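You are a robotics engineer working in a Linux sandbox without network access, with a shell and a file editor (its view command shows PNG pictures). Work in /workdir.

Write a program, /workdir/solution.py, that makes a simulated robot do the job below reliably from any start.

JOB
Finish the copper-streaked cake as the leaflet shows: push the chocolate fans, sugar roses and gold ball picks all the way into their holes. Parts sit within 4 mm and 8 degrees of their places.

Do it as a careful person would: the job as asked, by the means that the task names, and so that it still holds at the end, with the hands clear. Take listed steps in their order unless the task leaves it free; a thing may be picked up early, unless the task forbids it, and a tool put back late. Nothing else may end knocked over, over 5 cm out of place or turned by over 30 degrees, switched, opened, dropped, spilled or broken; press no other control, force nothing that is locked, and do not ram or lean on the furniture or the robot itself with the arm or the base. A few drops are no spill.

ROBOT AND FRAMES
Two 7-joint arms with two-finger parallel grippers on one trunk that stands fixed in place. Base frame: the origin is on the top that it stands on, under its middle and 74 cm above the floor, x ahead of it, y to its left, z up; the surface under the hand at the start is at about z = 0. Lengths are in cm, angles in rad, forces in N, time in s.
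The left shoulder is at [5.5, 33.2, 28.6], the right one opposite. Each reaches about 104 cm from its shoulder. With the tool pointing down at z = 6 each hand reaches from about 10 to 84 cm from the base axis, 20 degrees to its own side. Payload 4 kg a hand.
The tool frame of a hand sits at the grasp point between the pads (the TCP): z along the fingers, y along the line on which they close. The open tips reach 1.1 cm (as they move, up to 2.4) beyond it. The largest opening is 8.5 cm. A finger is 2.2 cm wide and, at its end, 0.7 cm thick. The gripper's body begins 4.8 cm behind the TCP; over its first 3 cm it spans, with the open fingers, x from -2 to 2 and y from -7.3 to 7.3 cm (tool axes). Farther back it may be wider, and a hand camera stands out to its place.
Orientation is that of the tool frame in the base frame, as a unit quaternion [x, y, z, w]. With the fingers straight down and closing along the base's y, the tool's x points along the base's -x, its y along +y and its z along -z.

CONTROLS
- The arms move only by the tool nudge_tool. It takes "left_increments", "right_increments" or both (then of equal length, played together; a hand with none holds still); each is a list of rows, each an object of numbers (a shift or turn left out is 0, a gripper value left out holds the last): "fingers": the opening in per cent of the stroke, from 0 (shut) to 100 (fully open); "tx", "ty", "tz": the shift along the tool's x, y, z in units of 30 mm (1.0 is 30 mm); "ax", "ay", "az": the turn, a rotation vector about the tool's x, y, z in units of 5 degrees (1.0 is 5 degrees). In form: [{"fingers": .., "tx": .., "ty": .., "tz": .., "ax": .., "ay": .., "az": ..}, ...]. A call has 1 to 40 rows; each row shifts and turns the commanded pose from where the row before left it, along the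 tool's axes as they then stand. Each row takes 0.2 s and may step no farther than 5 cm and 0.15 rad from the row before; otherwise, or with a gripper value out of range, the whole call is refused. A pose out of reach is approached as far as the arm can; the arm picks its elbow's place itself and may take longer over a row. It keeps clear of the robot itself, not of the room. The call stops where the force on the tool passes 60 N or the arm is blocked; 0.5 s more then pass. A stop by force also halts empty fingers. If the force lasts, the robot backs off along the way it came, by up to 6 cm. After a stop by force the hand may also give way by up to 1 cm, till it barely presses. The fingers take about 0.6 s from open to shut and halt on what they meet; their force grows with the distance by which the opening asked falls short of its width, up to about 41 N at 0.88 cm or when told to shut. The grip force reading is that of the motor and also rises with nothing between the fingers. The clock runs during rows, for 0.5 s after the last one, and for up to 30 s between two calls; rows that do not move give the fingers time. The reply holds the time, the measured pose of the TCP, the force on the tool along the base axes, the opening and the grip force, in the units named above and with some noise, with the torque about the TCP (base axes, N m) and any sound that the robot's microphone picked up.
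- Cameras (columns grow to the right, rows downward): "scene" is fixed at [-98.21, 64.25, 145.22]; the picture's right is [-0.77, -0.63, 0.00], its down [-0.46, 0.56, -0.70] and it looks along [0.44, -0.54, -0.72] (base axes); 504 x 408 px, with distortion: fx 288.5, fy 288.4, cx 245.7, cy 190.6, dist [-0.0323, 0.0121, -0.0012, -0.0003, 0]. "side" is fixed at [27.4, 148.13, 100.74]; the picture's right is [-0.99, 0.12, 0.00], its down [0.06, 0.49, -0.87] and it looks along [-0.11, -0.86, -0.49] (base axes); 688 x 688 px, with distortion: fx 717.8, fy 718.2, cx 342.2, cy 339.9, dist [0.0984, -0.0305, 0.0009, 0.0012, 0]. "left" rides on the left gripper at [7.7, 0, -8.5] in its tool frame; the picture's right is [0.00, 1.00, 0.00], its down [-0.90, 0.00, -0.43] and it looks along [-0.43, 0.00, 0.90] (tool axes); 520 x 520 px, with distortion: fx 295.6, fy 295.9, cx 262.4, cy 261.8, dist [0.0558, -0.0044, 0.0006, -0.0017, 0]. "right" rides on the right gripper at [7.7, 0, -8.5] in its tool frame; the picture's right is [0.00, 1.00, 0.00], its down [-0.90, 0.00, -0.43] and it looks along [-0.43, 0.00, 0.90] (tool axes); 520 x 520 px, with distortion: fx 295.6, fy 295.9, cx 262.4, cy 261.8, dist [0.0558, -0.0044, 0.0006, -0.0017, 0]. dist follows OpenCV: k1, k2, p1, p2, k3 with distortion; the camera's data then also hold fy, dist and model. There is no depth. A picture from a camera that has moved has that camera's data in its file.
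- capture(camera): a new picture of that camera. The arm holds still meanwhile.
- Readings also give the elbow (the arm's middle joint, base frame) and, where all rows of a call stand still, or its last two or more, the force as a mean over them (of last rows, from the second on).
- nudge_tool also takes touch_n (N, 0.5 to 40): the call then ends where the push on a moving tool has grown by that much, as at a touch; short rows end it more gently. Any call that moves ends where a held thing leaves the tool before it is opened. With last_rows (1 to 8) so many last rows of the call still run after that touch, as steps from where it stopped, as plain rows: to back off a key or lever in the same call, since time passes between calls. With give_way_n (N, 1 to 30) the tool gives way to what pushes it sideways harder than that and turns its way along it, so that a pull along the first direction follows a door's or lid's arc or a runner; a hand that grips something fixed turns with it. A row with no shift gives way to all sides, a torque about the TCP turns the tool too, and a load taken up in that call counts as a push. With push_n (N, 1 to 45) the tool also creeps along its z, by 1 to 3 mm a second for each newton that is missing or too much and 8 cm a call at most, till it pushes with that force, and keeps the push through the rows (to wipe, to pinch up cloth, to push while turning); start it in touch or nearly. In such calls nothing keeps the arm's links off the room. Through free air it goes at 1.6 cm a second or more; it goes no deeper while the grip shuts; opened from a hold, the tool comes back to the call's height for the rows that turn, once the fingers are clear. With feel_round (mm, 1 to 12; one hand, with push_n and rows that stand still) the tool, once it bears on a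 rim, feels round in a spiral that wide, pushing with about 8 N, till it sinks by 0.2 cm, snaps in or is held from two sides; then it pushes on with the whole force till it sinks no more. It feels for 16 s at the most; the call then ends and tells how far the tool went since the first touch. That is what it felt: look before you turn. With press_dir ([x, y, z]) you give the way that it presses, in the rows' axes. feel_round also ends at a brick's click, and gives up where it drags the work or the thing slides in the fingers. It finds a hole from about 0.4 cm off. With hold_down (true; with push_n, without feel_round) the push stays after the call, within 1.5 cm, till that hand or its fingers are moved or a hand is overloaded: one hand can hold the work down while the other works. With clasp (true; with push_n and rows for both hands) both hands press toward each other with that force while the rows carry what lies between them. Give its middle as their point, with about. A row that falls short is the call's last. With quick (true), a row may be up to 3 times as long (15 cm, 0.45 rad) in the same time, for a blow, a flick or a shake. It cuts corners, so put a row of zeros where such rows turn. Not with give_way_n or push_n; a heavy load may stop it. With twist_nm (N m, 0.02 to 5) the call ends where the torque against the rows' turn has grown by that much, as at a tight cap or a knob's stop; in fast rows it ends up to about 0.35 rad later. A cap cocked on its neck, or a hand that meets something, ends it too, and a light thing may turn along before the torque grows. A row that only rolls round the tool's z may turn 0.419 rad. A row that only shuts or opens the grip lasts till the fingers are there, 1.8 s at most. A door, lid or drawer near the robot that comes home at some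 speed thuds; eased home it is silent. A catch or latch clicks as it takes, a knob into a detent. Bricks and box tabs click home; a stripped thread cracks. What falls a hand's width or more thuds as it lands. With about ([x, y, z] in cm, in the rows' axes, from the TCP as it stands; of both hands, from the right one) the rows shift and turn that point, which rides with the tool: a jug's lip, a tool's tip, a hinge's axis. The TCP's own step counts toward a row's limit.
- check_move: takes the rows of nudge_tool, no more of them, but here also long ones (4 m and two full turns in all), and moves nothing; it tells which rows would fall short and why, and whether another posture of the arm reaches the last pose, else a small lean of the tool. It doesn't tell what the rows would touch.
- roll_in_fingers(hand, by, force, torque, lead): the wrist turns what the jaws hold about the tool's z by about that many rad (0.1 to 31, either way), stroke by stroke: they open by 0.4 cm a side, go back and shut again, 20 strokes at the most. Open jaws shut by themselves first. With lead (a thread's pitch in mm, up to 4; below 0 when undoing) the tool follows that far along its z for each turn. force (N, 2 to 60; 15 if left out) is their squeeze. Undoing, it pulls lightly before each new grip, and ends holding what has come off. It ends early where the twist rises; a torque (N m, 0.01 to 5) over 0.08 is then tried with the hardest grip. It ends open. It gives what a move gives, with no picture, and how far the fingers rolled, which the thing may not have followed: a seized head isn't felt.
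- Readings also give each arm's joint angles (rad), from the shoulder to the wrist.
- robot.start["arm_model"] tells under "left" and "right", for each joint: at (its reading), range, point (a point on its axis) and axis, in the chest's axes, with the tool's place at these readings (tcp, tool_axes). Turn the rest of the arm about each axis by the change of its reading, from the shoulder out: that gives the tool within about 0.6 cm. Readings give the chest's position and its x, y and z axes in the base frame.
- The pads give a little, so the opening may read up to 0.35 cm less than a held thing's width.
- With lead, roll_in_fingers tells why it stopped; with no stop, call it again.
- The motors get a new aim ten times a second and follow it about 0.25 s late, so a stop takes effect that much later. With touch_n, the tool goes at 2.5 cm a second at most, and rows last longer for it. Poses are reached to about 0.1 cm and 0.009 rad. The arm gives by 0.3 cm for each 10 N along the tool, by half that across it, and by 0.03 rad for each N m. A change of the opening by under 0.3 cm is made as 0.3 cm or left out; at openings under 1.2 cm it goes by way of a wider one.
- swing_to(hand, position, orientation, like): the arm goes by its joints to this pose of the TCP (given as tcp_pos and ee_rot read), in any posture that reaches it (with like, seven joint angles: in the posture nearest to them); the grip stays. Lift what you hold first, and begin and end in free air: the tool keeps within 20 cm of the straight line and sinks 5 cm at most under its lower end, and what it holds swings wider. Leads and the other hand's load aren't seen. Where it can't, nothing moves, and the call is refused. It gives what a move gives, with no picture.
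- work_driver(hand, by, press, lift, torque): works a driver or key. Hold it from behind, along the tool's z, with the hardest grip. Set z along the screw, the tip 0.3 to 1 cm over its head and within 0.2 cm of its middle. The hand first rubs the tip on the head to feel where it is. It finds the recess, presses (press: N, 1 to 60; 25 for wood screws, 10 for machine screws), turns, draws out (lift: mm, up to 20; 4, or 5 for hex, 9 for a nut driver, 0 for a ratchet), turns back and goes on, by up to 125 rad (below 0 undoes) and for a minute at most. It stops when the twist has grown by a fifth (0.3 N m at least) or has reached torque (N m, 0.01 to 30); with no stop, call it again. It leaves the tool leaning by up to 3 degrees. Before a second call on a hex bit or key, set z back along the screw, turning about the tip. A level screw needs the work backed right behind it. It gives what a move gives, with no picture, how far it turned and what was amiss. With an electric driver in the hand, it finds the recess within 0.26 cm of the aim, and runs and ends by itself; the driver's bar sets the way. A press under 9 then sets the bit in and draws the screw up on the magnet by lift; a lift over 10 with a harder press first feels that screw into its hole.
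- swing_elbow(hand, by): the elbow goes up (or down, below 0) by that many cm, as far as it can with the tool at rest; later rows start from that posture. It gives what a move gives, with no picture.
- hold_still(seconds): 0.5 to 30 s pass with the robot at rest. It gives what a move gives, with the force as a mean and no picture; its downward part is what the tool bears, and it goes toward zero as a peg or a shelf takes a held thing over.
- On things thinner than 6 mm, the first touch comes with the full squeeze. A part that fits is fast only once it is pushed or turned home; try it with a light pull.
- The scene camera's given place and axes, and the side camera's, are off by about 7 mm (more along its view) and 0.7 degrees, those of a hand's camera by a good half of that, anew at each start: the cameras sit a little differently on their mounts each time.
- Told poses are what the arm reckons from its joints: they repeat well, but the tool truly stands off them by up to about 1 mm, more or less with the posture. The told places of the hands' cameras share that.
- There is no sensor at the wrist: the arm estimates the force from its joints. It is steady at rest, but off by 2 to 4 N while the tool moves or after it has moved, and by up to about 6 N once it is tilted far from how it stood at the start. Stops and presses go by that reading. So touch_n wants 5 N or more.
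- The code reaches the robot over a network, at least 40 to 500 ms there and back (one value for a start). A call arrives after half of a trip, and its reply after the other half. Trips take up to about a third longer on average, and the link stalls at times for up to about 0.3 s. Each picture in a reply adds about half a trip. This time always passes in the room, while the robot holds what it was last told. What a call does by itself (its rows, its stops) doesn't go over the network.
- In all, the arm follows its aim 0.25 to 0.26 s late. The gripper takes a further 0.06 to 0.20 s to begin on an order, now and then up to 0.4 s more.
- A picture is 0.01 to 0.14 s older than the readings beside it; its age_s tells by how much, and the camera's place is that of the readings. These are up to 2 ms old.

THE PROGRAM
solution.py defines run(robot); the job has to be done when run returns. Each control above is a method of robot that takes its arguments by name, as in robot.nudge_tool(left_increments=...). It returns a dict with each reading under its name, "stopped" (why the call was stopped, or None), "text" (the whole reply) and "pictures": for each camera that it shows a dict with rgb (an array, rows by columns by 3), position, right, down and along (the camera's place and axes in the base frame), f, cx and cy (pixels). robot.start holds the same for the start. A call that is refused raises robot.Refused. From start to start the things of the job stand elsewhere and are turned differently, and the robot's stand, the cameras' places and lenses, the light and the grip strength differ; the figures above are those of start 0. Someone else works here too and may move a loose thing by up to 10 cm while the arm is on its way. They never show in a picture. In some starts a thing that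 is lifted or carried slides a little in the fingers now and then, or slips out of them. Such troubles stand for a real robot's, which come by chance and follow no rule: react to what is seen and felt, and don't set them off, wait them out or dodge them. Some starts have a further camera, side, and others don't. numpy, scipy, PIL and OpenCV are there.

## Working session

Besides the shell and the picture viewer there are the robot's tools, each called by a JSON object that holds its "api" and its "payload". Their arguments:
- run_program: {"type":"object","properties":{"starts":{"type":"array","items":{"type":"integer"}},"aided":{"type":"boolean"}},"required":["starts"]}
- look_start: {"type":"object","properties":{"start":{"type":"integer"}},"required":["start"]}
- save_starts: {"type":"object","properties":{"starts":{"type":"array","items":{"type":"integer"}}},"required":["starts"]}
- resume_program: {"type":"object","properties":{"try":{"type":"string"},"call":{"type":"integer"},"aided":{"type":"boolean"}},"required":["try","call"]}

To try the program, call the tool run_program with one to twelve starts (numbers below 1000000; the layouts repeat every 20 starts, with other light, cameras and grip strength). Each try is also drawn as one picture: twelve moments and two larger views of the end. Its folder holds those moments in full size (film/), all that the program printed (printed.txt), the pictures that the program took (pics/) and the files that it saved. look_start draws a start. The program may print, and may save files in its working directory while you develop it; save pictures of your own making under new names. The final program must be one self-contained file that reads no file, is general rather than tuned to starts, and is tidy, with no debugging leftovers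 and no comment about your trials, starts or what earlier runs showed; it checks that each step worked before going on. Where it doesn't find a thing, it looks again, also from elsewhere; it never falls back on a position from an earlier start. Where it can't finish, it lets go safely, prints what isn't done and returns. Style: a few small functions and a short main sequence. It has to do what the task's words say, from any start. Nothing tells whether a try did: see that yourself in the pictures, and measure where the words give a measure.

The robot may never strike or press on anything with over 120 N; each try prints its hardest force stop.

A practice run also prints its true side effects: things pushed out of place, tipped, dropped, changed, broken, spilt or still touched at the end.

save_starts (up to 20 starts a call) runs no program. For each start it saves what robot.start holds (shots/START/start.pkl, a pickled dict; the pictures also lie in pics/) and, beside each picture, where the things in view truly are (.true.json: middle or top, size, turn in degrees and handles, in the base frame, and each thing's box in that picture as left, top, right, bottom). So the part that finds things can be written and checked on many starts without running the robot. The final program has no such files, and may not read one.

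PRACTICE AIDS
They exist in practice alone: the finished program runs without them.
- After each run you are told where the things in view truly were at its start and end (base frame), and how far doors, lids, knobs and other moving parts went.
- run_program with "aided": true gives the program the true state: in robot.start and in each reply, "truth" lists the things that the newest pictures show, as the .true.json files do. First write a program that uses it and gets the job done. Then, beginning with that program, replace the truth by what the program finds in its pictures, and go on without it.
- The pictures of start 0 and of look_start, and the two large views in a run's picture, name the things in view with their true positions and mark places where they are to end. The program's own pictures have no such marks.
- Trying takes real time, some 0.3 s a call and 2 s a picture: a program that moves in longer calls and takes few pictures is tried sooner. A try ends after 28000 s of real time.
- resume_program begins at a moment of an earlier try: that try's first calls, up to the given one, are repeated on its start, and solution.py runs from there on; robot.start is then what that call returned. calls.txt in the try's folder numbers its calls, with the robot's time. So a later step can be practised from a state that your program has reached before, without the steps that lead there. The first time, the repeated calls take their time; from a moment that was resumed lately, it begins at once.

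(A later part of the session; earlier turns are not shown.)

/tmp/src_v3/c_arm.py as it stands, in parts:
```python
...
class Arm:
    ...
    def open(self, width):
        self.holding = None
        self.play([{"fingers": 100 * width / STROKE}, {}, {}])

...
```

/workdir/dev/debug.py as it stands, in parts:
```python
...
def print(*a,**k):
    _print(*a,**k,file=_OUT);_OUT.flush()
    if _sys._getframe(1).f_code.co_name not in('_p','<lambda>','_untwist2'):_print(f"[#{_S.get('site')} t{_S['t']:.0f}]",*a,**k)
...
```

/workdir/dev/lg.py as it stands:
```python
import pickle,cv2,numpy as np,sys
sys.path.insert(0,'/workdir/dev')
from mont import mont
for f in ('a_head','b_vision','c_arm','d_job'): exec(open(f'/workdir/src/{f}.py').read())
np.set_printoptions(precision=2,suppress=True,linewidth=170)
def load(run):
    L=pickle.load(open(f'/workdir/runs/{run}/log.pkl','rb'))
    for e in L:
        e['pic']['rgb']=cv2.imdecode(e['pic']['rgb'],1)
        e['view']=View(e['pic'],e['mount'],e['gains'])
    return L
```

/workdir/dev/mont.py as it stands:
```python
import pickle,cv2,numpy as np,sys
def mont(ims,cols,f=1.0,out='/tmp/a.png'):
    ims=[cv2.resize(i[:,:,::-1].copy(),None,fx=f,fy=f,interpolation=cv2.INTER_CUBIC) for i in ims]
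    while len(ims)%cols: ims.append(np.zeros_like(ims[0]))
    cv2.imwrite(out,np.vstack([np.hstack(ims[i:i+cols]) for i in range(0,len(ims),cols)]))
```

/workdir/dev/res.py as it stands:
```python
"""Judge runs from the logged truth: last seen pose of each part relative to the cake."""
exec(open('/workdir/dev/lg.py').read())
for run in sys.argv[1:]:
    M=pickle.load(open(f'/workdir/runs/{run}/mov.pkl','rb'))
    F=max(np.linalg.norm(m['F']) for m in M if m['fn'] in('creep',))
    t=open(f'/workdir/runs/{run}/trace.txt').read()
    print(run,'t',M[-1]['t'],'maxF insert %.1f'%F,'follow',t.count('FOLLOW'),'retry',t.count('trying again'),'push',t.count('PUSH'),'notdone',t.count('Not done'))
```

{"api": "run_program", "payload": {"starts": [119,124,101,102,103,105], "aided": false}}

```text
start 119: the program ran to its end; ended at 817 s after 496 calls; force stops 0; side effects: none; picture: runs/021_start119/film.png
truly, at the start (base frame, cm): copper-streaked cake middle [29.2, 30.0, 10.4], turned -90.0 degrees; copper chocolate fan middle [24.1, 7.0, 5.3], turned -90.0 degrees; copper chocolate fan middle [24.1, -2.0, 5.3], turned -90.0 degrees; large gold ball pick middle [23.9, 65.1, 4.3], turned -90.0 degrees; large gold ball pick middle [24.0, 58.1, 4.3], turned -90.0 degrees; white sugar rose middle [18.4, 9.5, 3.9], turned -90.0 degrees; pink sugar rose middle [18.6, 2.6, 3.9], turned -90.0 degrees; pink sugar rose middle [18.6, -4.4, 3.9], turned -90.0 degrees; small gold ball pick middle [23.9, 51.0, 3.7], turned -90.0 degrees; small gold ball pick middle [18.5, 49.1, 3.7], turned -90.0 degrees; small gold ball pick middle [18.5, 54.9, 3.7], turned -90.0 degrees; small gold ball pick middle [18.5, 60.7, 3.7], turned -90.0 degrees; small gold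 ball pick middle [18.5, 66.5, 3.7], turned -90.0 degrees; cake topper leaflet middle [60.9, -4.3, 13.3], turned -89.0 degrees; low turntable platter middle [29.2, 30.0, 3.7], turned to -0.0 degrees (shut 0.0, open 360.0); cake topper board middle [31.7, 30.0, 1.7], turned -90.0 degrees
truly, at the end (base frame, cm): copper-streaked cake middle [29.2, 30.0, 10.4], turned -90.0 degrees; copper chocolate fan middle [35.0, 26.8, 17.8], turned -119.0 degrees; copper chocolate fan middle [35.0, 33.4, 17.8], turned -62.0 degrees; large gold ball pick middle [30.4, 36.9, 16.8], turned -91.0 degrees; large gold ball pick middle [30.4, 27.8, 16.8], turned -92.0 degrees; white sugar rose middle [30.2, 32.3, 16.4], turned -91.0 degrees; pink sugar rose middle [29.9, 23.1, 16.4], turned -91.0 degrees; pink sugar rose middle [25.4, 35.8, 16.4], turned -91.0 degrees; small gold ball pick middle [21.8, 32.6, 16.2], turned -91.0 degrees; small gold ball pick middle [20.2, 25.9, 12.2], turned -64.0 degrees; small gold ball pick middle [20.0, 33.7, 9.8], turned -111.0 degrees; small gold ball pick middle [25.3, 24.6, 16.2], turned -90.0 degrees; small gold ball pick middle [25.4, 30.8, 16.2], turned -90.0 degrees; low turntable platter middle [29.2, 30.0, 3.7], turned to 0.5 degrees (shut 0.0, open 360.0); cake topper board middle [31.7, 30.0, 1.7], turned -90.0 degrees; cake topper leaflet middle [60.9, -4.3, 13.3], turned -89.0 degrees
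truly, parts that move: low turntable platter turns from 0 (shut) to 360 (open) degrees: -0 at the start, -77.4 to 2.7 on the way, 0.5 at the end

start 124: the program ran to its end; ended at 639 s after 494 calls; force stops 0; side effects: none; picture: runs/021_start124/film.png
truly, at the start (base frame, cm): copper-streaked cake middle [29.2, 30.0, 10.4], turned -90.0 degrees; copper chocolate fan middle [24.1, 7.0, 5.3], turned -90.0 degrees; copper chocolate fan middle [24.1, -2.0, 5.3], turned -90.0 degrees; large gold ball pick middle [23.9, 65.1, 4.3], turned -90.0 degrees; large gold ball pick middle [24.0, 58.1, 4.3], turned -90.0 degrees; white sugar rose middle [18.4, 9.5, 3.9], turned -90.0 degrees; pink sugar rose middle [18.6, 2.6, 3.9], turned -90.0 degrees; pink sugar rose middle [18.6, -4.4, 3.9], turned -90.0 degrees; small gold ball pick middle [23.9, 51.0, 3.7], turned -90.0 degrees; small gold ball pick middle [18.5, 49.1, 3.7], turned -90.0 degrees; small gold ball pick middle [18.5, 54.9, 3.7], turned -90.0 degrees; small gold ball pick middle [18.5, 60.7, 3.7], turned -90.0 degrees; small gold ball pick middle [18.5, 66.5, 3.7], turned -90.0 degrees; cake topper leaflet middle [60.0, -1.1, 13.3], turned -90.0 degrees; low turntable platter middle [29.2, 30.0, 3.7], turned to -0.0 degrees (shut 0.0, open 360.0); cake topper board middle [31.7, 30.0, 1.7], turned -90.0 degrees
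truly, at the end (base frame, cm): copper-streaked cake middle [29.2, 30.0, 10.4], turned -89.0 degrees; copper chocolate fan middle [35.1, 26.7, 17.8], turned -117.0 degrees; copper chocolate fan middle [35.0, 33.3, 17.8], turned -61.0 degrees; large gold ball pick middle [30.3, 36.8, 16.8], turned -88.0 degrees; large gold ball pick middle [30.5, 27.7, 16.8], turned -89.0 degrees; white sugar rose middle [30.3, 32.3, 16.4], turned -85.0 degrees; pink sugar rose middle [29.9, 23.0, 16.4], turned -85.0 degrees; pink sugar rose middle [25.4, 35.7, 16.4], turned -88.0 degrees; small gold ball pick middle [21.8, 32.5, 16.2], turned -87.0 degrees; small gold ball pick middle [20.2, 25.8, 12.2], turned -65.0 degrees; small gold ball pick middle [19.9, 33.6, 9.8], turned -110.0 degrees; small gold ball pick middle [25.3, 24.5, 16.2], turned -88.0 degrees; small gold ball pick middle [25.4, 30.7, 16.2], turned -86.0 degrees; low turntable platter middle [29.2, 30.0, 3.7], turned to 0.6 degrees (shut 0.0, open 360.0); cake topper board middle [31.7, 30.0, 1.7], turned -90.0 degrees; cake topper leaflet middle [60.0, -1.1, 13.3], turned -90.0 degrees
truly, parts that move: low turntable platter turns from 0 (shut) to 360 (open) degrees: -0 at the start, -77.7 to 0.6 on the way, 0.6 at the end

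start 101: the program ran to its end; ended at 705 s after 502 calls; force stops 0; side effects: none; picture: runs/021_start101/film.png
truly, at the start (base frame, cm): copper-streaked cake middle [29.2, 30.0, 10.4], turned -90.0 degrees; copper chocolate fan middle [24.1, 7.0, 5.3], turned -90.0 degrees; copper chocolate fan middle [24.1, -2.0, 5.3], turned -90.0 degrees; large gold ball pick middle [23.9, 65.1, 4.3], turned -90.0 degrees; large gold ball pick middle [24.0, 58.1, 4.3], turned -90.0 degrees; white sugar rose middle [18.4, 9.5, 3.9], turned -90.0 degrees; pink sugar rose middle [18.6, 2.6, 3.9], turned -90.0 degrees; small gold ball pick middle [23.9, 51.0, 3.7], turned -90.0 degrees; small gold ball pick middle [18.5, 49.1, 3.7], turned -90.0 degrees; small gold ball pick middle [18.5, 54.9, 3.7], turned -90.0 degrees; small gold ball pick middle [18.5, 60.7, 3.7], turned -90.0 degrees; small gold ball pick middle [18.5, 66.5, 3.7], turned -90.0 degrees; cake topper leaflet middle [60.8, -3.7, 13.3], turned -90.0 degrees; low turntable platter middle [29.2, 30.0, 3.7], turned to -0.0 degrees (shut 0.0, open 360.0); low turntable middle [29.2, 30.0, 2.1], turned -90.0 degrees; cake topper board middle [31.7, 30.0, 1.7], turned -90.0 degrees
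truly, at the end (base frame, cm): copper-streaked cake middle [29.2, 30.0, 10.4], turned -90.0 degrees; copper chocolate fan middle [35.0, 26.7, 17.8], turned -118.0 degrees; copper chocolate fan middle [35.0, 33.3, 17.8], turned -62.0 degrees; large gold ball pick middle [30.4, 36.9, 16.8], turned -91.0 degrees; large gold ball pick middle [30.4, 27.7, 16.8], turned -92.0 degrees; white sugar rose middle [30.2, 32.3, 16.4], turned -90.0 degrees; pink sugar rose middle [29.8, 23.1, 16.4], turned -91.0 degrees; pink sugar rose middle [25.4, 35.8, 16.4], turned -83.0 degrees; small gold ball pick middle [21.8, 32.6, 16.2], turned -88.0 degrees; small gold ball pick middle [20.2, 26.0, 12.2], turned -64.0 degrees; small gold ball pick middle [20.0, 33.7, 9.8], turned -111.0 degrees; small gold ball pick middle [25.2, 24.6, 16.2], turned -90.0 degrees; small gold ball pick middle [25.4, 30.8, 16.2], turned -88.0 degrees; low turntable platter middle [29.2, 30.0, 3.7], turned to -0.0 degrees (shut 0.0, open 360.0); low turntable middle [29.2, 30.0, 2.1], turned -90.0 degrees; cake topper board middle [31.7, 30.0, 1.7], turned -90.0 degrees
truly, parts that move: low turntable platter turns from 0 (shut) to 360 (open) degrees: -0 at the start, -77.9 to 2.1 on the way, -0 at the end
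[#1 t135] chocolate fan: the part has slid in the fingers; trying again

start 102: the program ran to its end; ended at 620 s after 494 calls; force stops 0; side effects: none; picture: runs/021_start102/film.png
truly, at the start (base frame, cm): copper-streaked cake middle [29.2, 30.0, 10.4], turned -90.0 degrees; copper chocolate fan middle [24.1, 7.0, 5.3], turned -90.0 degrees; copper chocolate fan middle [24.1, -2.0, 5.3], turned -90.0 degrees; large gold ball pick middle [23.9, 65.1, 4.3], turned -90.0 degrees; large gold ball pick middle [24.0, 58.1, 4.3], turned -90.0 degrees; white sugar rose middle [18.4, 9.5, 3.9], turned -90.0 degrees; pink sugar rose middle [18.6, 2.6, 3.9], turned -90.0 degrees; pink sugar rose middle [18.6, -4.4, 3.9], turned -90.0 degrees; small gold ball pick middle [23.9, 51.0, 3.7], turned -90.0 degrees; small gold ball pick middle [18.5, 49.1, 3.7], turned -90.0 degrees; small gold ball pick middle [18.5, 54.9, 3.7], turned -90.0 degrees; small gold ball pick middle [18.5, 60.7, 3.7], turned -90.0 degrees; small gold ball pick middle [18.5, 66.5, 3.7], turned -90.0 degrees; cake topper leaflet middle [60.9, -8.2, 13.3], turned -90.0 degrees; low turntable platter middle [29.2, 30.0, 3.7], turned to -0.0 degrees (shut 0.0, open 360.0); cake topper board middle [31.7, 30.0, 1.7], turned -90.0 degrees
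truly, at the end (base frame, cm): copper-streaked cake middle [29.2, 30.0, 10.4], turned -89.0 degrees; copper chocolate fan middle [35.0, 26.7, 17.8], turned -118.0 degrees; copper chocolate fan middle [35.0, 33.3, 17.8], turned -61.0 degrees; large gold ball pick middle [30.4, 36.7, 16.8], turned -88.0 degrees; large gold ball pick middle [30.5, 27.6, 16.8], turned -88.0 degrees; white sugar rose middle [30.2, 32.2, 16.4], turned -86.0 degrees; pink sugar rose middle [29.9, 23.0, 16.4], turned -86.0 degrees; pink sugar rose middle [25.3, 35.7, 16.4], turned -88.0 degrees; small gold ball pick middle [21.8, 32.5, 16.2], turned -89.0 degrees; small gold ball pick middle [20.2, 25.8, 12.2], turned -64.0 degrees; small gold ball pick middle [20.0, 33.6, 9.8], turned -110.0 degrees; small gold ball pick middle [25.3, 24.5, 16.2], turned -88.0 degrees; small gold ball pick middle [25.4, 30.7, 16.2], turned -86.0 degrees; low turntable platter middle [29.2, 30.0, 3.7], turned to 0.5 degrees (shut 0.0, open 360.0); cake topper board middle [31.7, 30.0, 1.7], turned -90.0 degrees; cake topper leaflet middle [60.9, -8.2, 13.3], turned -90.0 degrees
truly, parts that move: low turntable platter turns from 0 (shut) to 360 (open) degrees: -0 at the start, -78.1 to 0.5 on the way, 0.5 at the end

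start 103: the program ran to its end; ended at 671 s after 496 calls; force stops 0; side effects: none; picture: runs/021_start103/film.png
truly, at the start (base frame, cm): copper-streaked cake middle [29.2, 30.0, 10.4], turned -90.0 degrees; copper chocolate fan middle [24.1, 7.0, 5.3], turned -90.0 degrees; copper chocolate fan middle [24.1, -2.0, 5.3], turned -90.0 degrees; large gold ball pick middle [23.9, 65.1, 4.3], turned -90.0 degrees; large gold ball pick middle [24.0, 58.1, 4.3], turned -90.0 degrees; white sugar rose middle [18.4, 9.5, 3.9], turned -90.0 degrees; pink sugar rose middle [18.6, 2.6, 3.9], turned -90.0 degrees; pink sugar rose middle [18.6, -4.4, 3.9], turned -90.0 degrees; small gold ball pick middle [23.9, 51.0, 3.7], turned -90.0 degrees; small gold ball pick middle [18.5, 49.1, 3.7], turned -90.0 degrees; small gold ball pick middle [18.5, 54.9, 3.7], turned -90.0 degrees; small gold ball pick middle [18.5, 60.7, 3.7], turned -90.0 degrees; small gold ball pick middle [18.5, 66.5, 3.7], turned -90.0 degrees; cake topper leaflet middle [60.0, -2.8, 13.3], turned -90.0 degrees; low turntable platter middle [29.2, 30.0, 3.7], turned to -0.0 degrees (shut 0.0, open 360.0); low turntable middle [29.2, 30.0, 2.1], turned -90.0 degrees
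truly, at the end (base frame, cm): copper-streaked cake middle [29.2, 30.0, 10.4], turned -90.0 degrees; copper chocolate fan middle [35.0, 26.7, 17.8], turned -118.0 degrees; copper chocolate fan middle [35.0, 33.3, 17.8], turned -62.0 degrees; large gold ball pick middle [30.4, 36.8, 16.8], turned -90.0 degrees; large gold ball pick middle [30.4, 27.7, 16.8], turned -93.0 degrees; white sugar rose middle [30.2, 32.3, 16.4], turned -92.0 degrees; pink sugar rose middle [29.9, 23.1, 16.4], turned -92.0 degrees; pink sugar rose middle [25.4, 35.8, 16.4], turned -92.0 degrees; small gold ball pick middle [21.8, 32.6, 16.2], turned -92.0 degrees; small gold ball pick middle [20.2, 25.9, 12.2], turned -63.0 degrees; small gold ball pick middle [20.0, 33.7, 9.8], turned -110.0 degrees; small gold ball pick middle [25.2, 24.6, 16.2], turned -91.0 degrees; small gold ball pick middle [25.4, 30.8, 16.2], turned -91.0 degrees; low turntable platter middle [29.2, 30.0, 3.7], turned to 0.2 degrees (shut 0.0, open 360.0); low turntable middle [29.2, 30.0, 2.1], turned -90.0 degrees; cake topper board middle [31.7, 30.0, 1.7], turned -90.0 degrees
truly, parts that move: low turntable platter turns from 0 (shut) to 360 (open) degrees: -0 at the start, -79.5 to 2.5 on the way, 0.2 at the end

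start 105: the program ran to its end; ended at 821 s after 496 calls; force stops 0; side effects: none; picture: runs/021_start105/film.png
truly, at the start (base frame, cm): copper-streaked cake middle [29.2, 30.0, 10.4], turned -90.0 degrees; copper chocolate fan middle [24.1, 7.0, 5.3], turned -90.0 degrees; copper chocolate fan middle [24.1, -2.0, 5.3], turned -90.0 degrees; large gold ball pick middle [23.9, 65.1, 4.3], turned -90.0 degrees; large gold ball pick middle [24.0, 58.1, 4.3], turned -90.0 degrees; white sugar rose middle [18.4, 9.5, 3.9], turned -90.0 degrees; pink sugar rose middle [18.6, 2.6, 3.9], turned -90.0 degrees; pink sugar rose middle [18.6, -4.4, 3.9], turned -90.0 degrees; small gold ball pick middle [23.9, 51.0, 3.7], turned -90.0 degrees; small gold ball pick middle [18.5, 49.1, 3.7], turned -90.0 degrees; small gold ball pick middle [18.5, 54.9, 3.7], turned -90.0 degrees; small gold ball pick middle [18.5, 60.7, 3.7], turned -90.0 degrees; small gold ball pick middle [18.5, 66.5, 3.7], turned -90.0 degrees; cake topper leaflet middle [60.2, -7.4, 13.3], turned -91.0 degrees; low turntable platter middle [29.2, 30.0, 3.7], turned to -0.0 degrees (shut 0.0, open 360.0); cake topper board middle [31.7, 30.0, 1.7], turned -90.0 degrees
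truly, at the end (base frame, cm): copper-streaked cake middle [29.2, 30.0, 10.4], turned -90.0 degrees; copper chocolate fan middle [34.9, 26.6, 17.8], turned -118.0 degrees; copper chocolate fan middle [35.0, 33.3, 17.8], turned -62.0 degrees; large gold ball pick middle [30.4, 36.8, 16.8], turned -92.0 degrees; large gold ball pick middle [30.4, 27.6, 16.8], turned -90.0 degrees; white sugar rose middle [30.2, 32.3, 16.4], turned -91.0 degrees; pink sugar rose middle [29.7, 23.0, 16.4], turned -89.0 degrees; pink sugar rose middle [25.4, 35.8, 16.4], turned -91.0 degrees; small gold ball pick middle [21.8, 32.6, 16.2], turned -93.0 degrees; small gold ball pick middle [20.1, 26.0, 12.2], turned -64.0 degrees; small gold ball pick middle [20.0, 33.7, 9.8], turned -110.0 degrees; small gold ball pick middle [25.1, 24.6, 16.2], turned -93.0 degrees; small gold ball pick middle [25.4, 30.8, 16.2], turned -90.0 degrees; low turntable platter middle [29.2, 30.0, 3.7], turned to -0.4 degrees (shut 0.0, open 360.0); cake topper board middle [31.7, 30.0, 1.7], turned -90.0 degrees; cake topper leaflet middle [60.2, -7.4, 13.3], turned -91.0 degrees
truly, parts that move: low turntable platter turns from 0 (shut) to 360 (open) degrees: -0 at the start, -77.7 to 2.1 on the way, -0.4 at the end
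```

```bash
cd /workdir; for d in runs/021*; do echo == $d; grep -E '^#1[01] ' $d/trace.txt | sed 's/.*hole/hole/' | cut -c1-300; done; python dev/res.py $(ls runs | grep ^021)
```

```text
== runs/021_start101
hole [-0.   -0.01  0.  ] yaw -77.5 <3.3> FOLLOW [-0.13 -0.26 -0.23] tilt [ 3.9 -2.1] <0.0> <0.0> 0.4 -0.6 0.4 <0.1> 0.2 0.5 -1.1 -1.3 -0.2 <0.1> off 0.37 0.0 0.2 0.3 -0.2 -0.0 0.8 1.2 2.0 2.4 1.2 PUSH True off 0.10 
hole [ 0.02 -0.02 -0.01] yaw -77.3 <0.6> <0.6> <0.3> -1.5 -1.7 -1.1 <0.1> -1.6 -1.9 -0.2 0.1 -0.8 <0.0> off 0.08 -0.3 -0.7 -0.5 -0.9 -0.3 -1.5 -2.0 -1.0 -0.3 -0.2 PUSH True off 0.05 
== runs/021_start102
hole [-0.02 -0.14 -0.02] yaw -77.1 <0.1> <0.1> <0.1> 3.0 3.9 3.4 <0.1> 3.8 4.2 4.3 4.3 6.6 <0.2> off 0.15 3.9 5.0 4.2 3.2 3.8 3.8 2.5 3.3 3.1 3.6 PUSH True off 0.13 
hole [ 0.1  -0.14 -0.02] yaw -77.6 <0.9> FOLLOW [ 0.05 -0.   -0.07] tilt [0.  0.8] <0.0> <0.4> 1.7 0.6 1.1 <0.2> -0.3 1.1 0.7 2.0 5.5 <0.4> off 0.09 0.7 -0.1 0.0 2.7 2.0 1.1 0.8 1.6 1.1 0.6 PUSH True off 0.05 
== runs/021_start103
hole [-0.01 -0.07 -0.04] yaw -78.3 <0.0> <0.0> <0.1> 0.5 1.6 2.0 <0.1> 2.3 1.7 1.3 2.6 1.7 <0.2> off 0.11 1.8 2.0 2.0 1.9 1.8 1.8 1.1 0.7 1.5 0.6 PUSH True off 0.11 
hole [ 0.04 -0.06 -0.01] yaw -78.9 <0.0> <0.0> <0.3> 1.5 2.3 1.8 <0.1> 1.0 0.9 2.0 1.8 2.3 <0.1> off 0.07 2.2 2.1 1.7 1.7 1.6 1.5 2.1 1.2 2.3 1.7 PUSH True off 0.02 
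== runs/021_start105
hole [-0.02 -0.1   0.09] yaw -77.8 <0.3> <0.3> <0.0> 0.3 -1.6 -1.3 <0.1> -1.0 -0.1 1.4 -0.4 -0.6 <0.3> off 0.24 -1.3 -2.6 -2.1 -0.1 -0.5 -2.2 -3.6 -3.6 -2.5 -1.2 PUSH True off 0.26 
hole [ 0.18 -0.23 -0.06] yaw -76.4 <0.9> FOLLOW [-0.12  0.13  0.03] tilt [-2.  -1.8] <0.0> <0.1> 0.2 -2.3 -1.0 <0.1> -1.6 -2.5 -0.9 -2.5 0.4 <0.2> off 0.09 -3.9 -2.3 -2.4 -3.4 -3.6 -2.7 -3.2 -3.2 -2.9 -2.1 PUSH True off 0.11 
== runs/021_start119
hole [0.01 0.03 0.03] yaw -77.1 <0.7> <0.7> <0.1> 1.6 2.1 1.4 <0.2> 1.3 1.5 1.7 1.7 2.0 <0.1> off 0.19 2.7 1.7 2.0 3.0 3.3 3.6 2.2 2.2 2.5 3.9 PUSH True off 0.14 
hole [-0.01  0.01  0.04] yaw -77.8 <0.1> <0.1> <0.2> -1.0 -1.0 -1.6 <0.1> -2.0 -0.7 -0.0 0.2 -1.2 <0.1> off 0.14 -1.0 -0.8 -1.2 0.1 -0.7 -1.4 -1.1 -2.4 -0.9 -0.2 PUSH True off 0.08 
== runs/021_start124
hole [0.   0.   0.11] yaw -77.8 <0.6> <0.6> <0.1> 1.4 3.3 3.5 <0.1> 3.9 3.8 3.7 4.5 3.3 <0.2> off 0.08 3.5 4.2 2.7 4.1 4.4 4.0 3.9 4.4 4.7 5.3 PUSH True off 0.06 
hole [ 0.06 -0.08  0.07] yaw -77.6 <0.7> <0.7> <0.1> 0.5 0.1 0.9 <0.2> -0.1 -1.3 -1.4 0.8 1.3 <0.1> off 0.03 0.3 0.7 1.5 0.5 1.7 -0.5 -0.5 -0.1 1.5 1.5 PUSH True off 0.06 
021_start101 t 705.2 maxF insert 6.1 follow 3 retry 1 push 2 notdone 0
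021_start102 t 620.1 maxF insert 7.2 follow 1 retry 0 push 2 notdone 0
021_start103 t 670.8 maxF insert 4.9 follow 0 retry 0 push 2 notdone 0
021_start105 t 820.9 maxF insert 6.9 follow 1 retry 0 push 2 notdone 0
021_start119 t 816.4 maxF insert 8.5 follow 0 retry 0 push 2 notdone 0
021_start124 t 638.9 maxF insert 11.1 follow 0 retry 0 push 2 notdone 0
```

View /workdir/runs/021_start105/film.png

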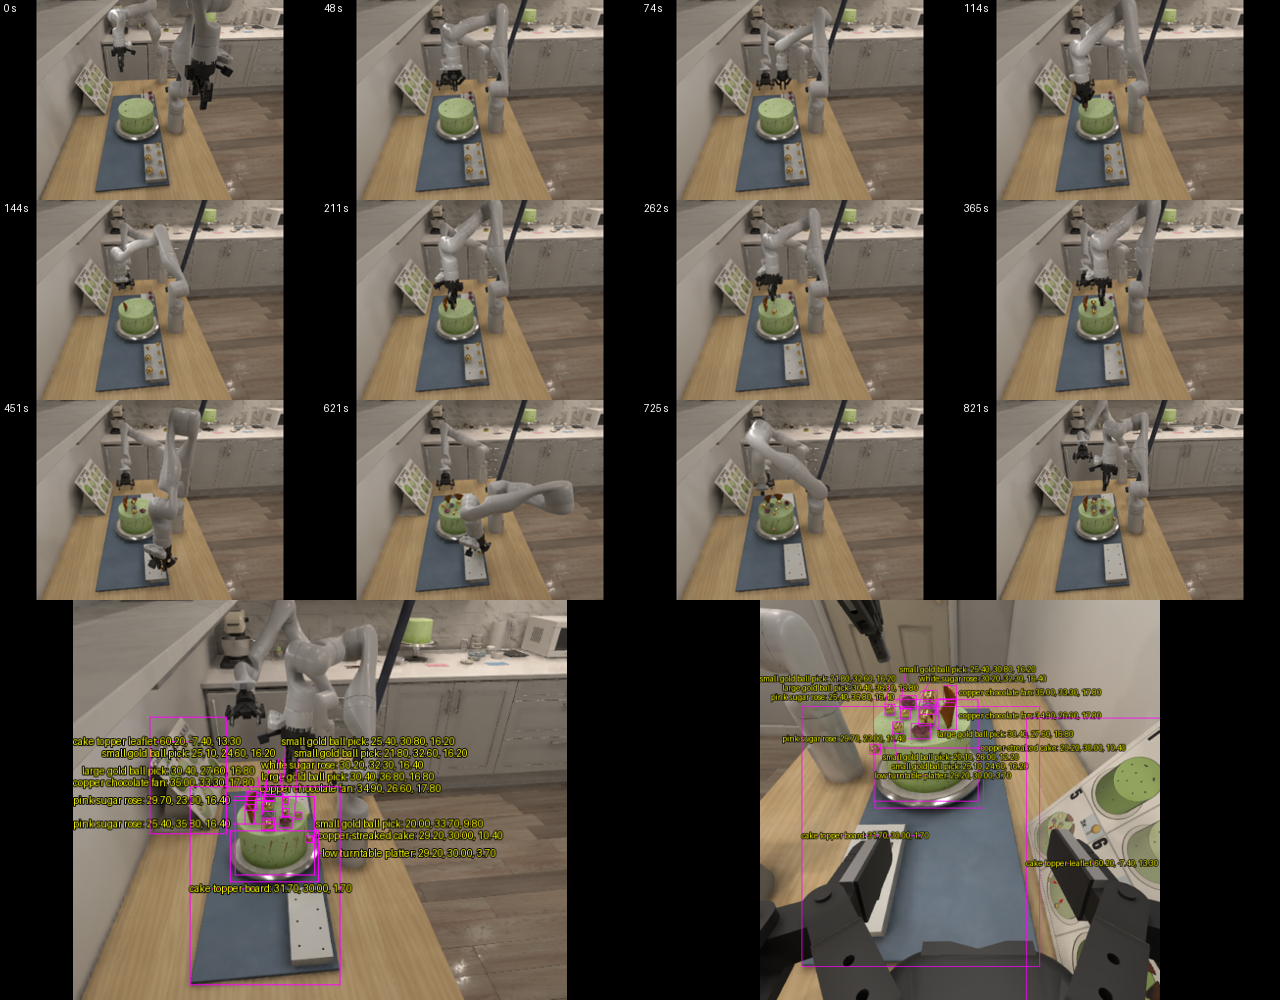

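```bash
cd /workdir; ls runs/003_start0 runs/003_start0/pics runs/004_start0/pics | head -60; ls /workdir /workdir/dev /tmp/*.png
```

```text
runs/003_start0:
calls.txt
film
film.png
left_log.pkl
pics
printed.txt
right_log.pkl
solution.py

runs/003_start0/pics:
000_left.json
000_left.png
000_right.json
000_right.png
000_scene.json
000_scene.png
000_side.json
000_side.png
002_right.json
002_right.png
005_right.json
005_right.png
007_right.json
007_right.png
010_right.json
010_right.png
012_right.json
012_right.png
016_right.json
016_right.png
020_left.json
020_left.png
023_left.json
023_left.png
025_left.json
025_left.png

runs/004_start0/pics:
000_left.json
000_left.png
000_right.json
000_right.png
000_scene.json
000_scene.png
000_side.json
000_side.png
003_right.json
003_right.png
006_right.json
006_right.png
008_right.json
008_right.png
011_right.json
011_right.png
013_right.json
013_right.png
016_right.json
016_right.png
018_right.json
/tmp/a.png
/tmp/b.png
/tmp/m_left.png
/tmp/m_right.png

/workdir:
dev
pics
runs
shots
solution.py
src
start0

/workdir/dev:
align.py
build.sh
cal.py
clear.py
debug.py
kin.py
lg.py
lib0.py
lib1.py
mont.py
res.py
t1.py
t2.py
util.py
```

```bash
cd /workdir; python - <<'E'
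import cv2,glob,numpy as np
fs=sorted(glob.glob('runs/003_start0/pics/0[01]*_right.png'))[1:]
ims=[cv2.imread(f) for f in fs][:6]
cv2.imwrite('/tmp/a.png',np.vstack([np.hstack(ims[:3]),np.hstack(ims[3:6])]))
print(fs)
E
```

```text
['runs/003_start0/pics/002_right.png', 'runs/003_start0/pics/005_right.png', 'runs/003_start0/pics/007_right.png', 'runs/003_start0/pics/010_right.png', 'runs/003_start0/pics/012_right.png', 'runs/003_start0/pics/016_right.png']
```

View /tmp/a.png

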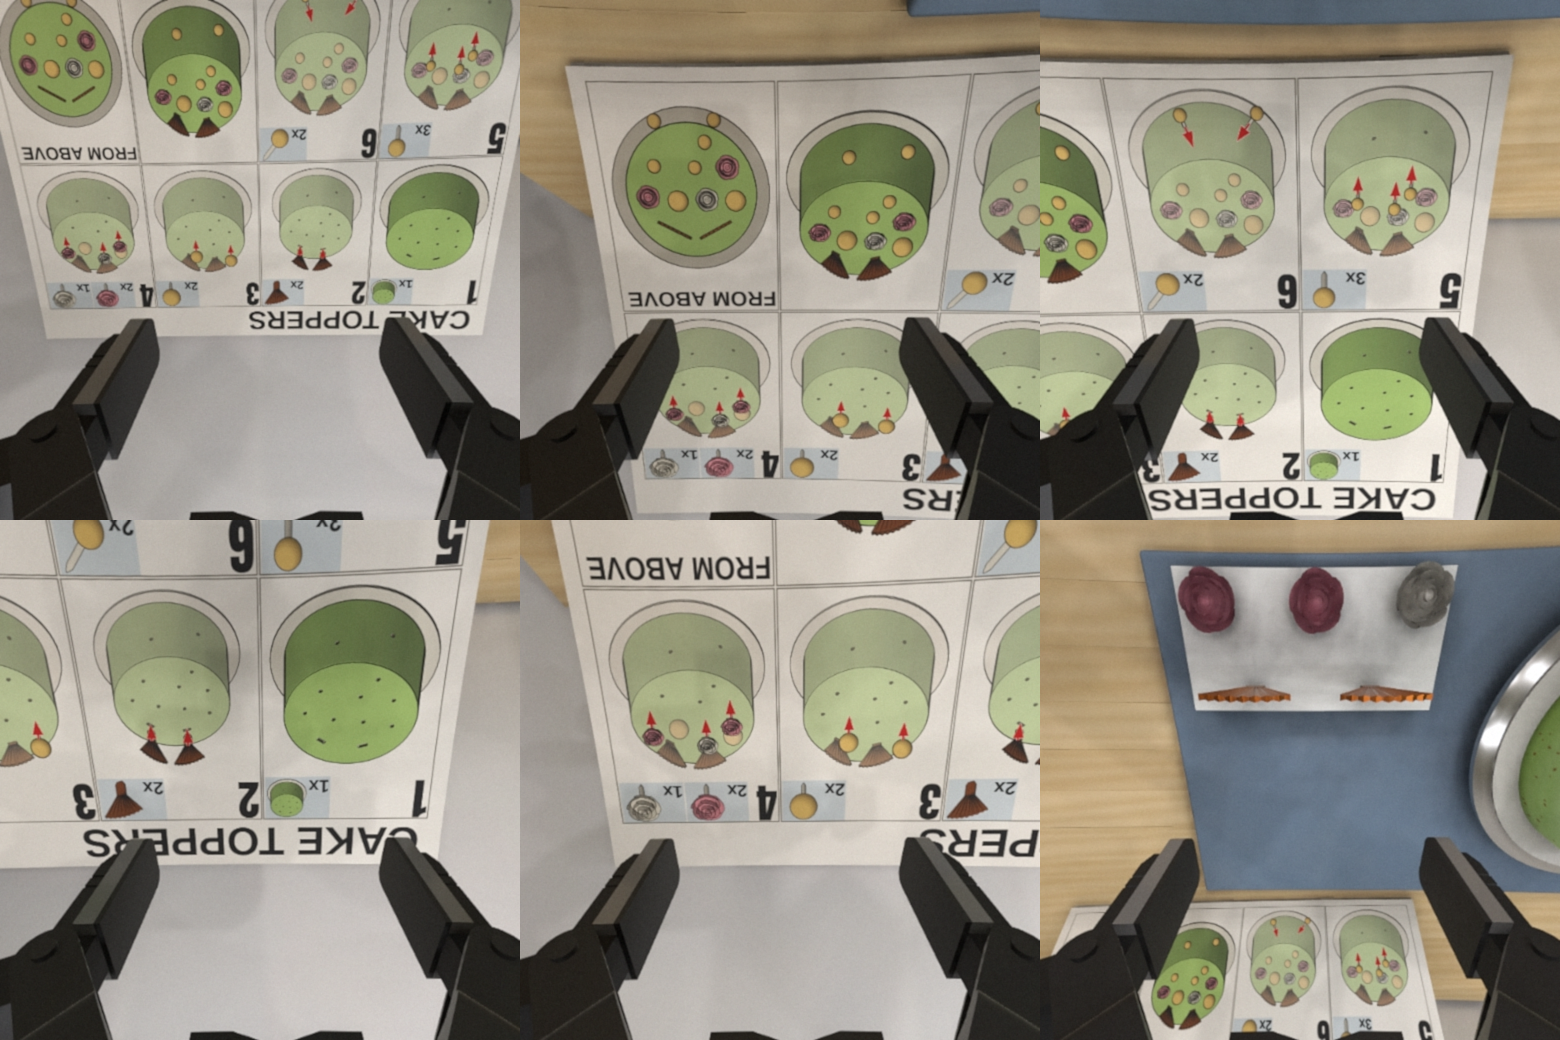

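```bash
cd /workdir; cat > /tmp/t.py <<'E'
exec(open('/workdir/dev/lg.py').read())
ims=[]
for s in range(20):
    st=pickle.load(open(f'shots/{s}/start.pkl','rb'))
    im=st['pictures']['right']['rgb']
    ims.append(cv2.resize(np.ascontiguousarray(im[200:520,0:520]),None,fx=.6,fy=.6,interpolation=cv2.INTER_AREA))
mont(ims,5,1)
E
python /tmp/t.py
```

```text
(no output)
```

View /tmp/a.png

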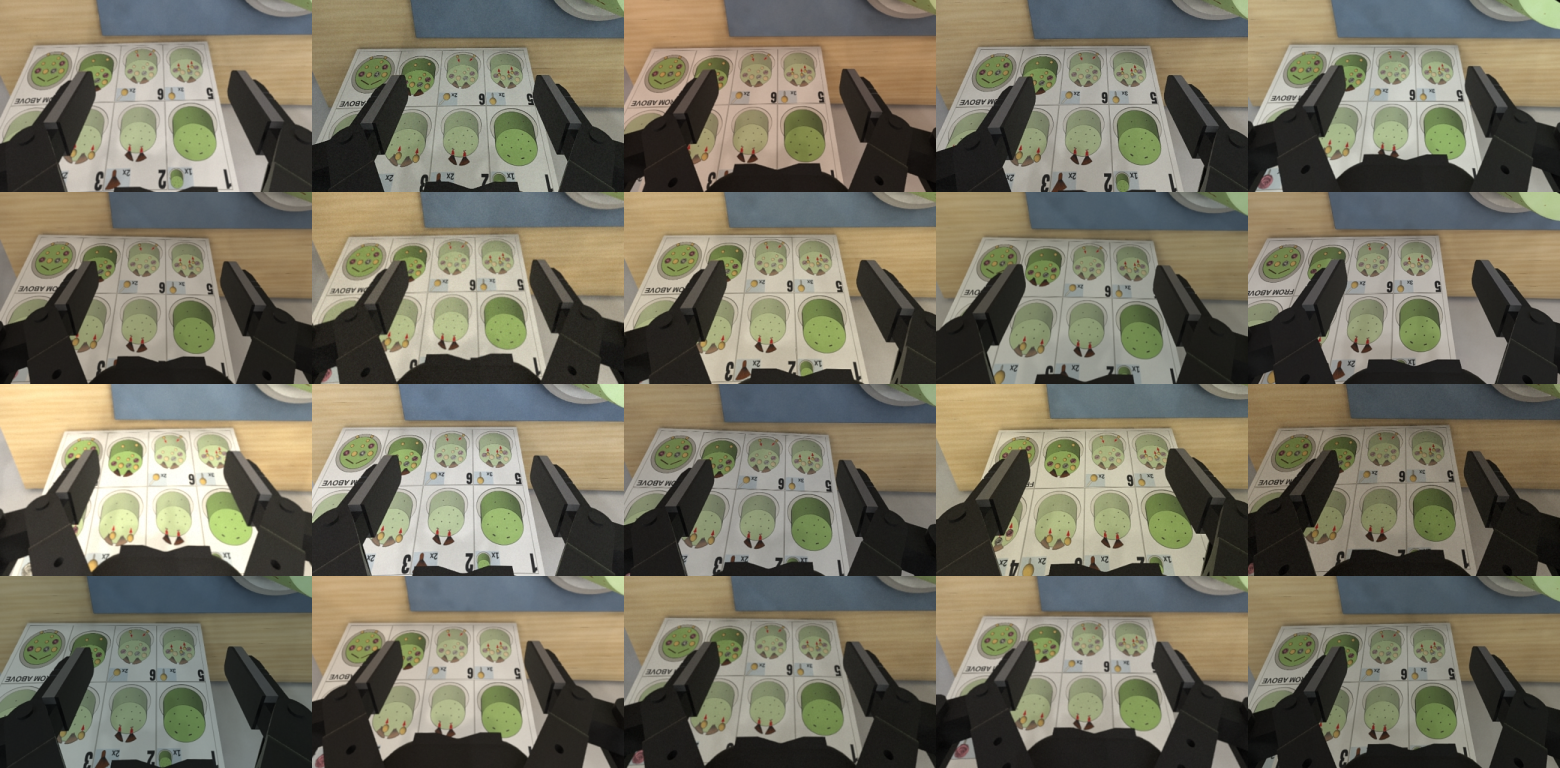

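```bash
cd /workdir; cat > /tmp/t.py <<'E'
exec(open('/workdir/dev/lg.py').read())
ims=[]
for s in range(20):
    st=pickle.load(open(f'shots/{s}/start.pkl','rb'))
    im=st['pictures']['right']['rgb']
    ims.append(cv2.resize(np.ascontiguousarray(im[270:370,20:200]),None,fx=1.7,fy=1.7,interpolation=cv2.INTER_CUBIC))
mont(ims,5,1)
E
python /tmp/t.py
```

```text
(no output)
```

View /tmp/a.png

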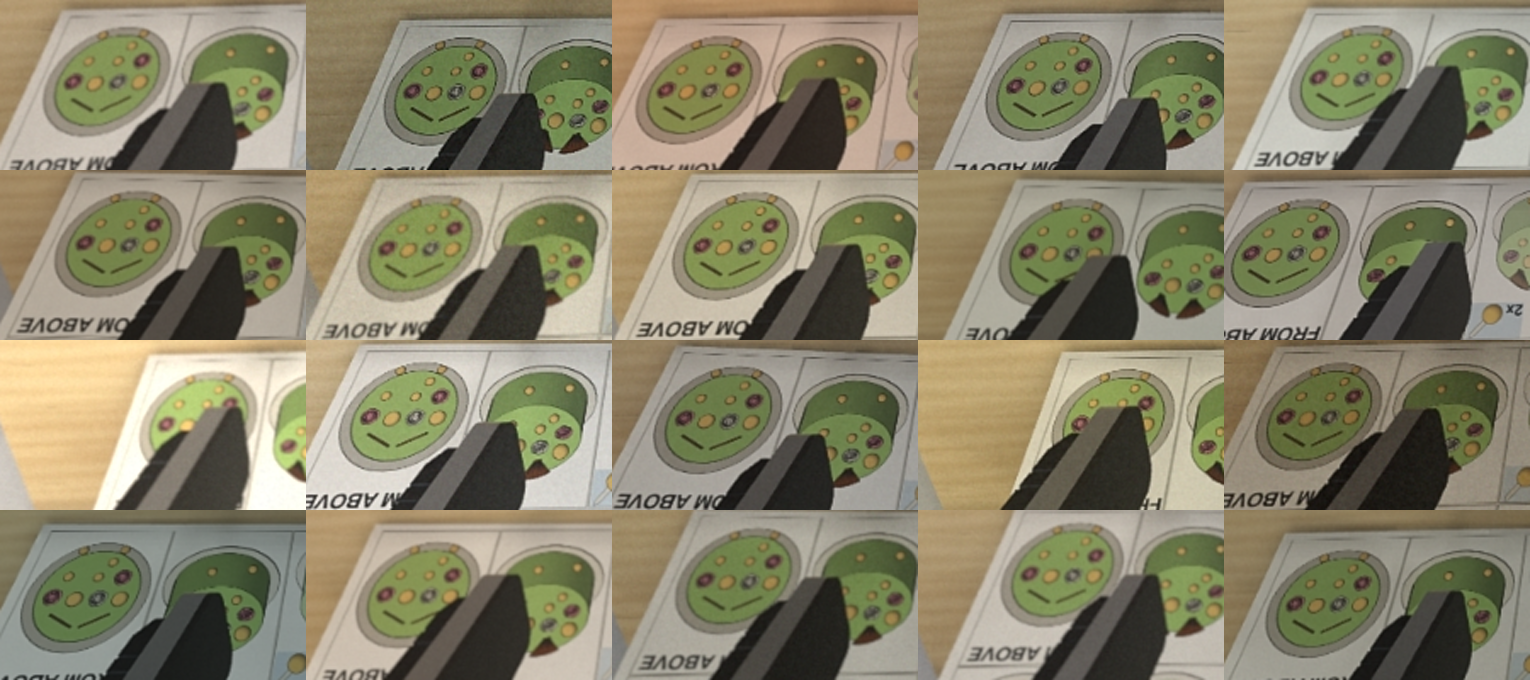

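```bash
cd /workdir; grep -il -E "not in the fingers|slipped|left the" runs/*/printed.txt runs/*/trace.txt 2>/dev/null; grep -h -i -E "not in the fingers|slipped|left the|leaves" runs/*/printed.txt | cut -c1-400 | head -20; for d in runs/02*/ runs/019*/; do echo $d follow $(grep -o FOLLOW $d/trace.txt | wc -l) slid $(grep -o "has slid" $d/trace.txt | wc -l); done
```

```text
runs/009_start7/printed.txt
runs/012_start9/printed.txt
runs/014_start12/printed.txt
runs/012_start9/trace.txt
runs/014_start12/trace.txt
0 fan (0.4, 18.9) 16.4 [-0.   0.   3.7] 0 0.4 18.9 |   !! 18.0 ['head pan, tilt: [0.55, 1.066]', 'stopped in row 4 (left hand): the held thing left the tool; the commanded pose is now the measured one']
[#10 t852] small ball pick: the part is not in the fingers
[#10 t863] small ball pick: the part is not in the fingers
[#10 t873] small ball pick: the part is not in the fingers
[#10 t883] small ball pick: the part is not in the fingers
[#11 t893] small ball pick: the part is not in the fingers
[#11 t903] small ball pick: the part is not in the fingers
[#11 t913] small ball pick: the part is not in the fingers
[#11 t923] small ball pick: the part is not in the fingers
[#11 t933] small ball pick: the part is not in the fingers
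[#11 t943] small ball pick: the part is not in the fingers
[#10 t895] small ball pick: the part is not in the fingers
[#10 t906] small ball pick: the part is not in the fingers
[#10 t916] small ball pick: the part is not in the fingers
[#10 t926] small ball pick: the part is not in the fingers
[#11 t936] small ball pick: the part is not in the fingers
[#11 t947] small ball pick: the part is not in the fingers
[#11 t957] small ball pick: the part is not in the fingers
[#11 t968] small ball pick: the part is not in the fingers
[#11 t978] small ball pick: the part is not in the fingers
runs/020_start18/ follow 2 slid 1
runs/020_start19/ follow 0 slid 4
runs/020_start20/ follow 0 slid 0
runs/020_start22/ follow 0 slid 0
runs/020_start24/ follow 2 slid 1
runs/020_start27/ follow 2 slid 0
runs/020_start29/ follow 2 slid 0
runs/020_start31/ follow 0 slid 0
runs/021_start101/ follow 3 slid 1
runs/021_start102/ follow 1 slid 0
runs/021_start103/ follow 0 slid 0
runs/021_start105/ follow 1 slid 0
runs/021_start119/ follow 0 slid 0
runs/021_start124/ follow 0 slid 0
runs/019_start14/ follow 1 slid 2
runs/019_start16/ follow 2 slid 0
runs/019_start17/ follow 5 slid 7
```

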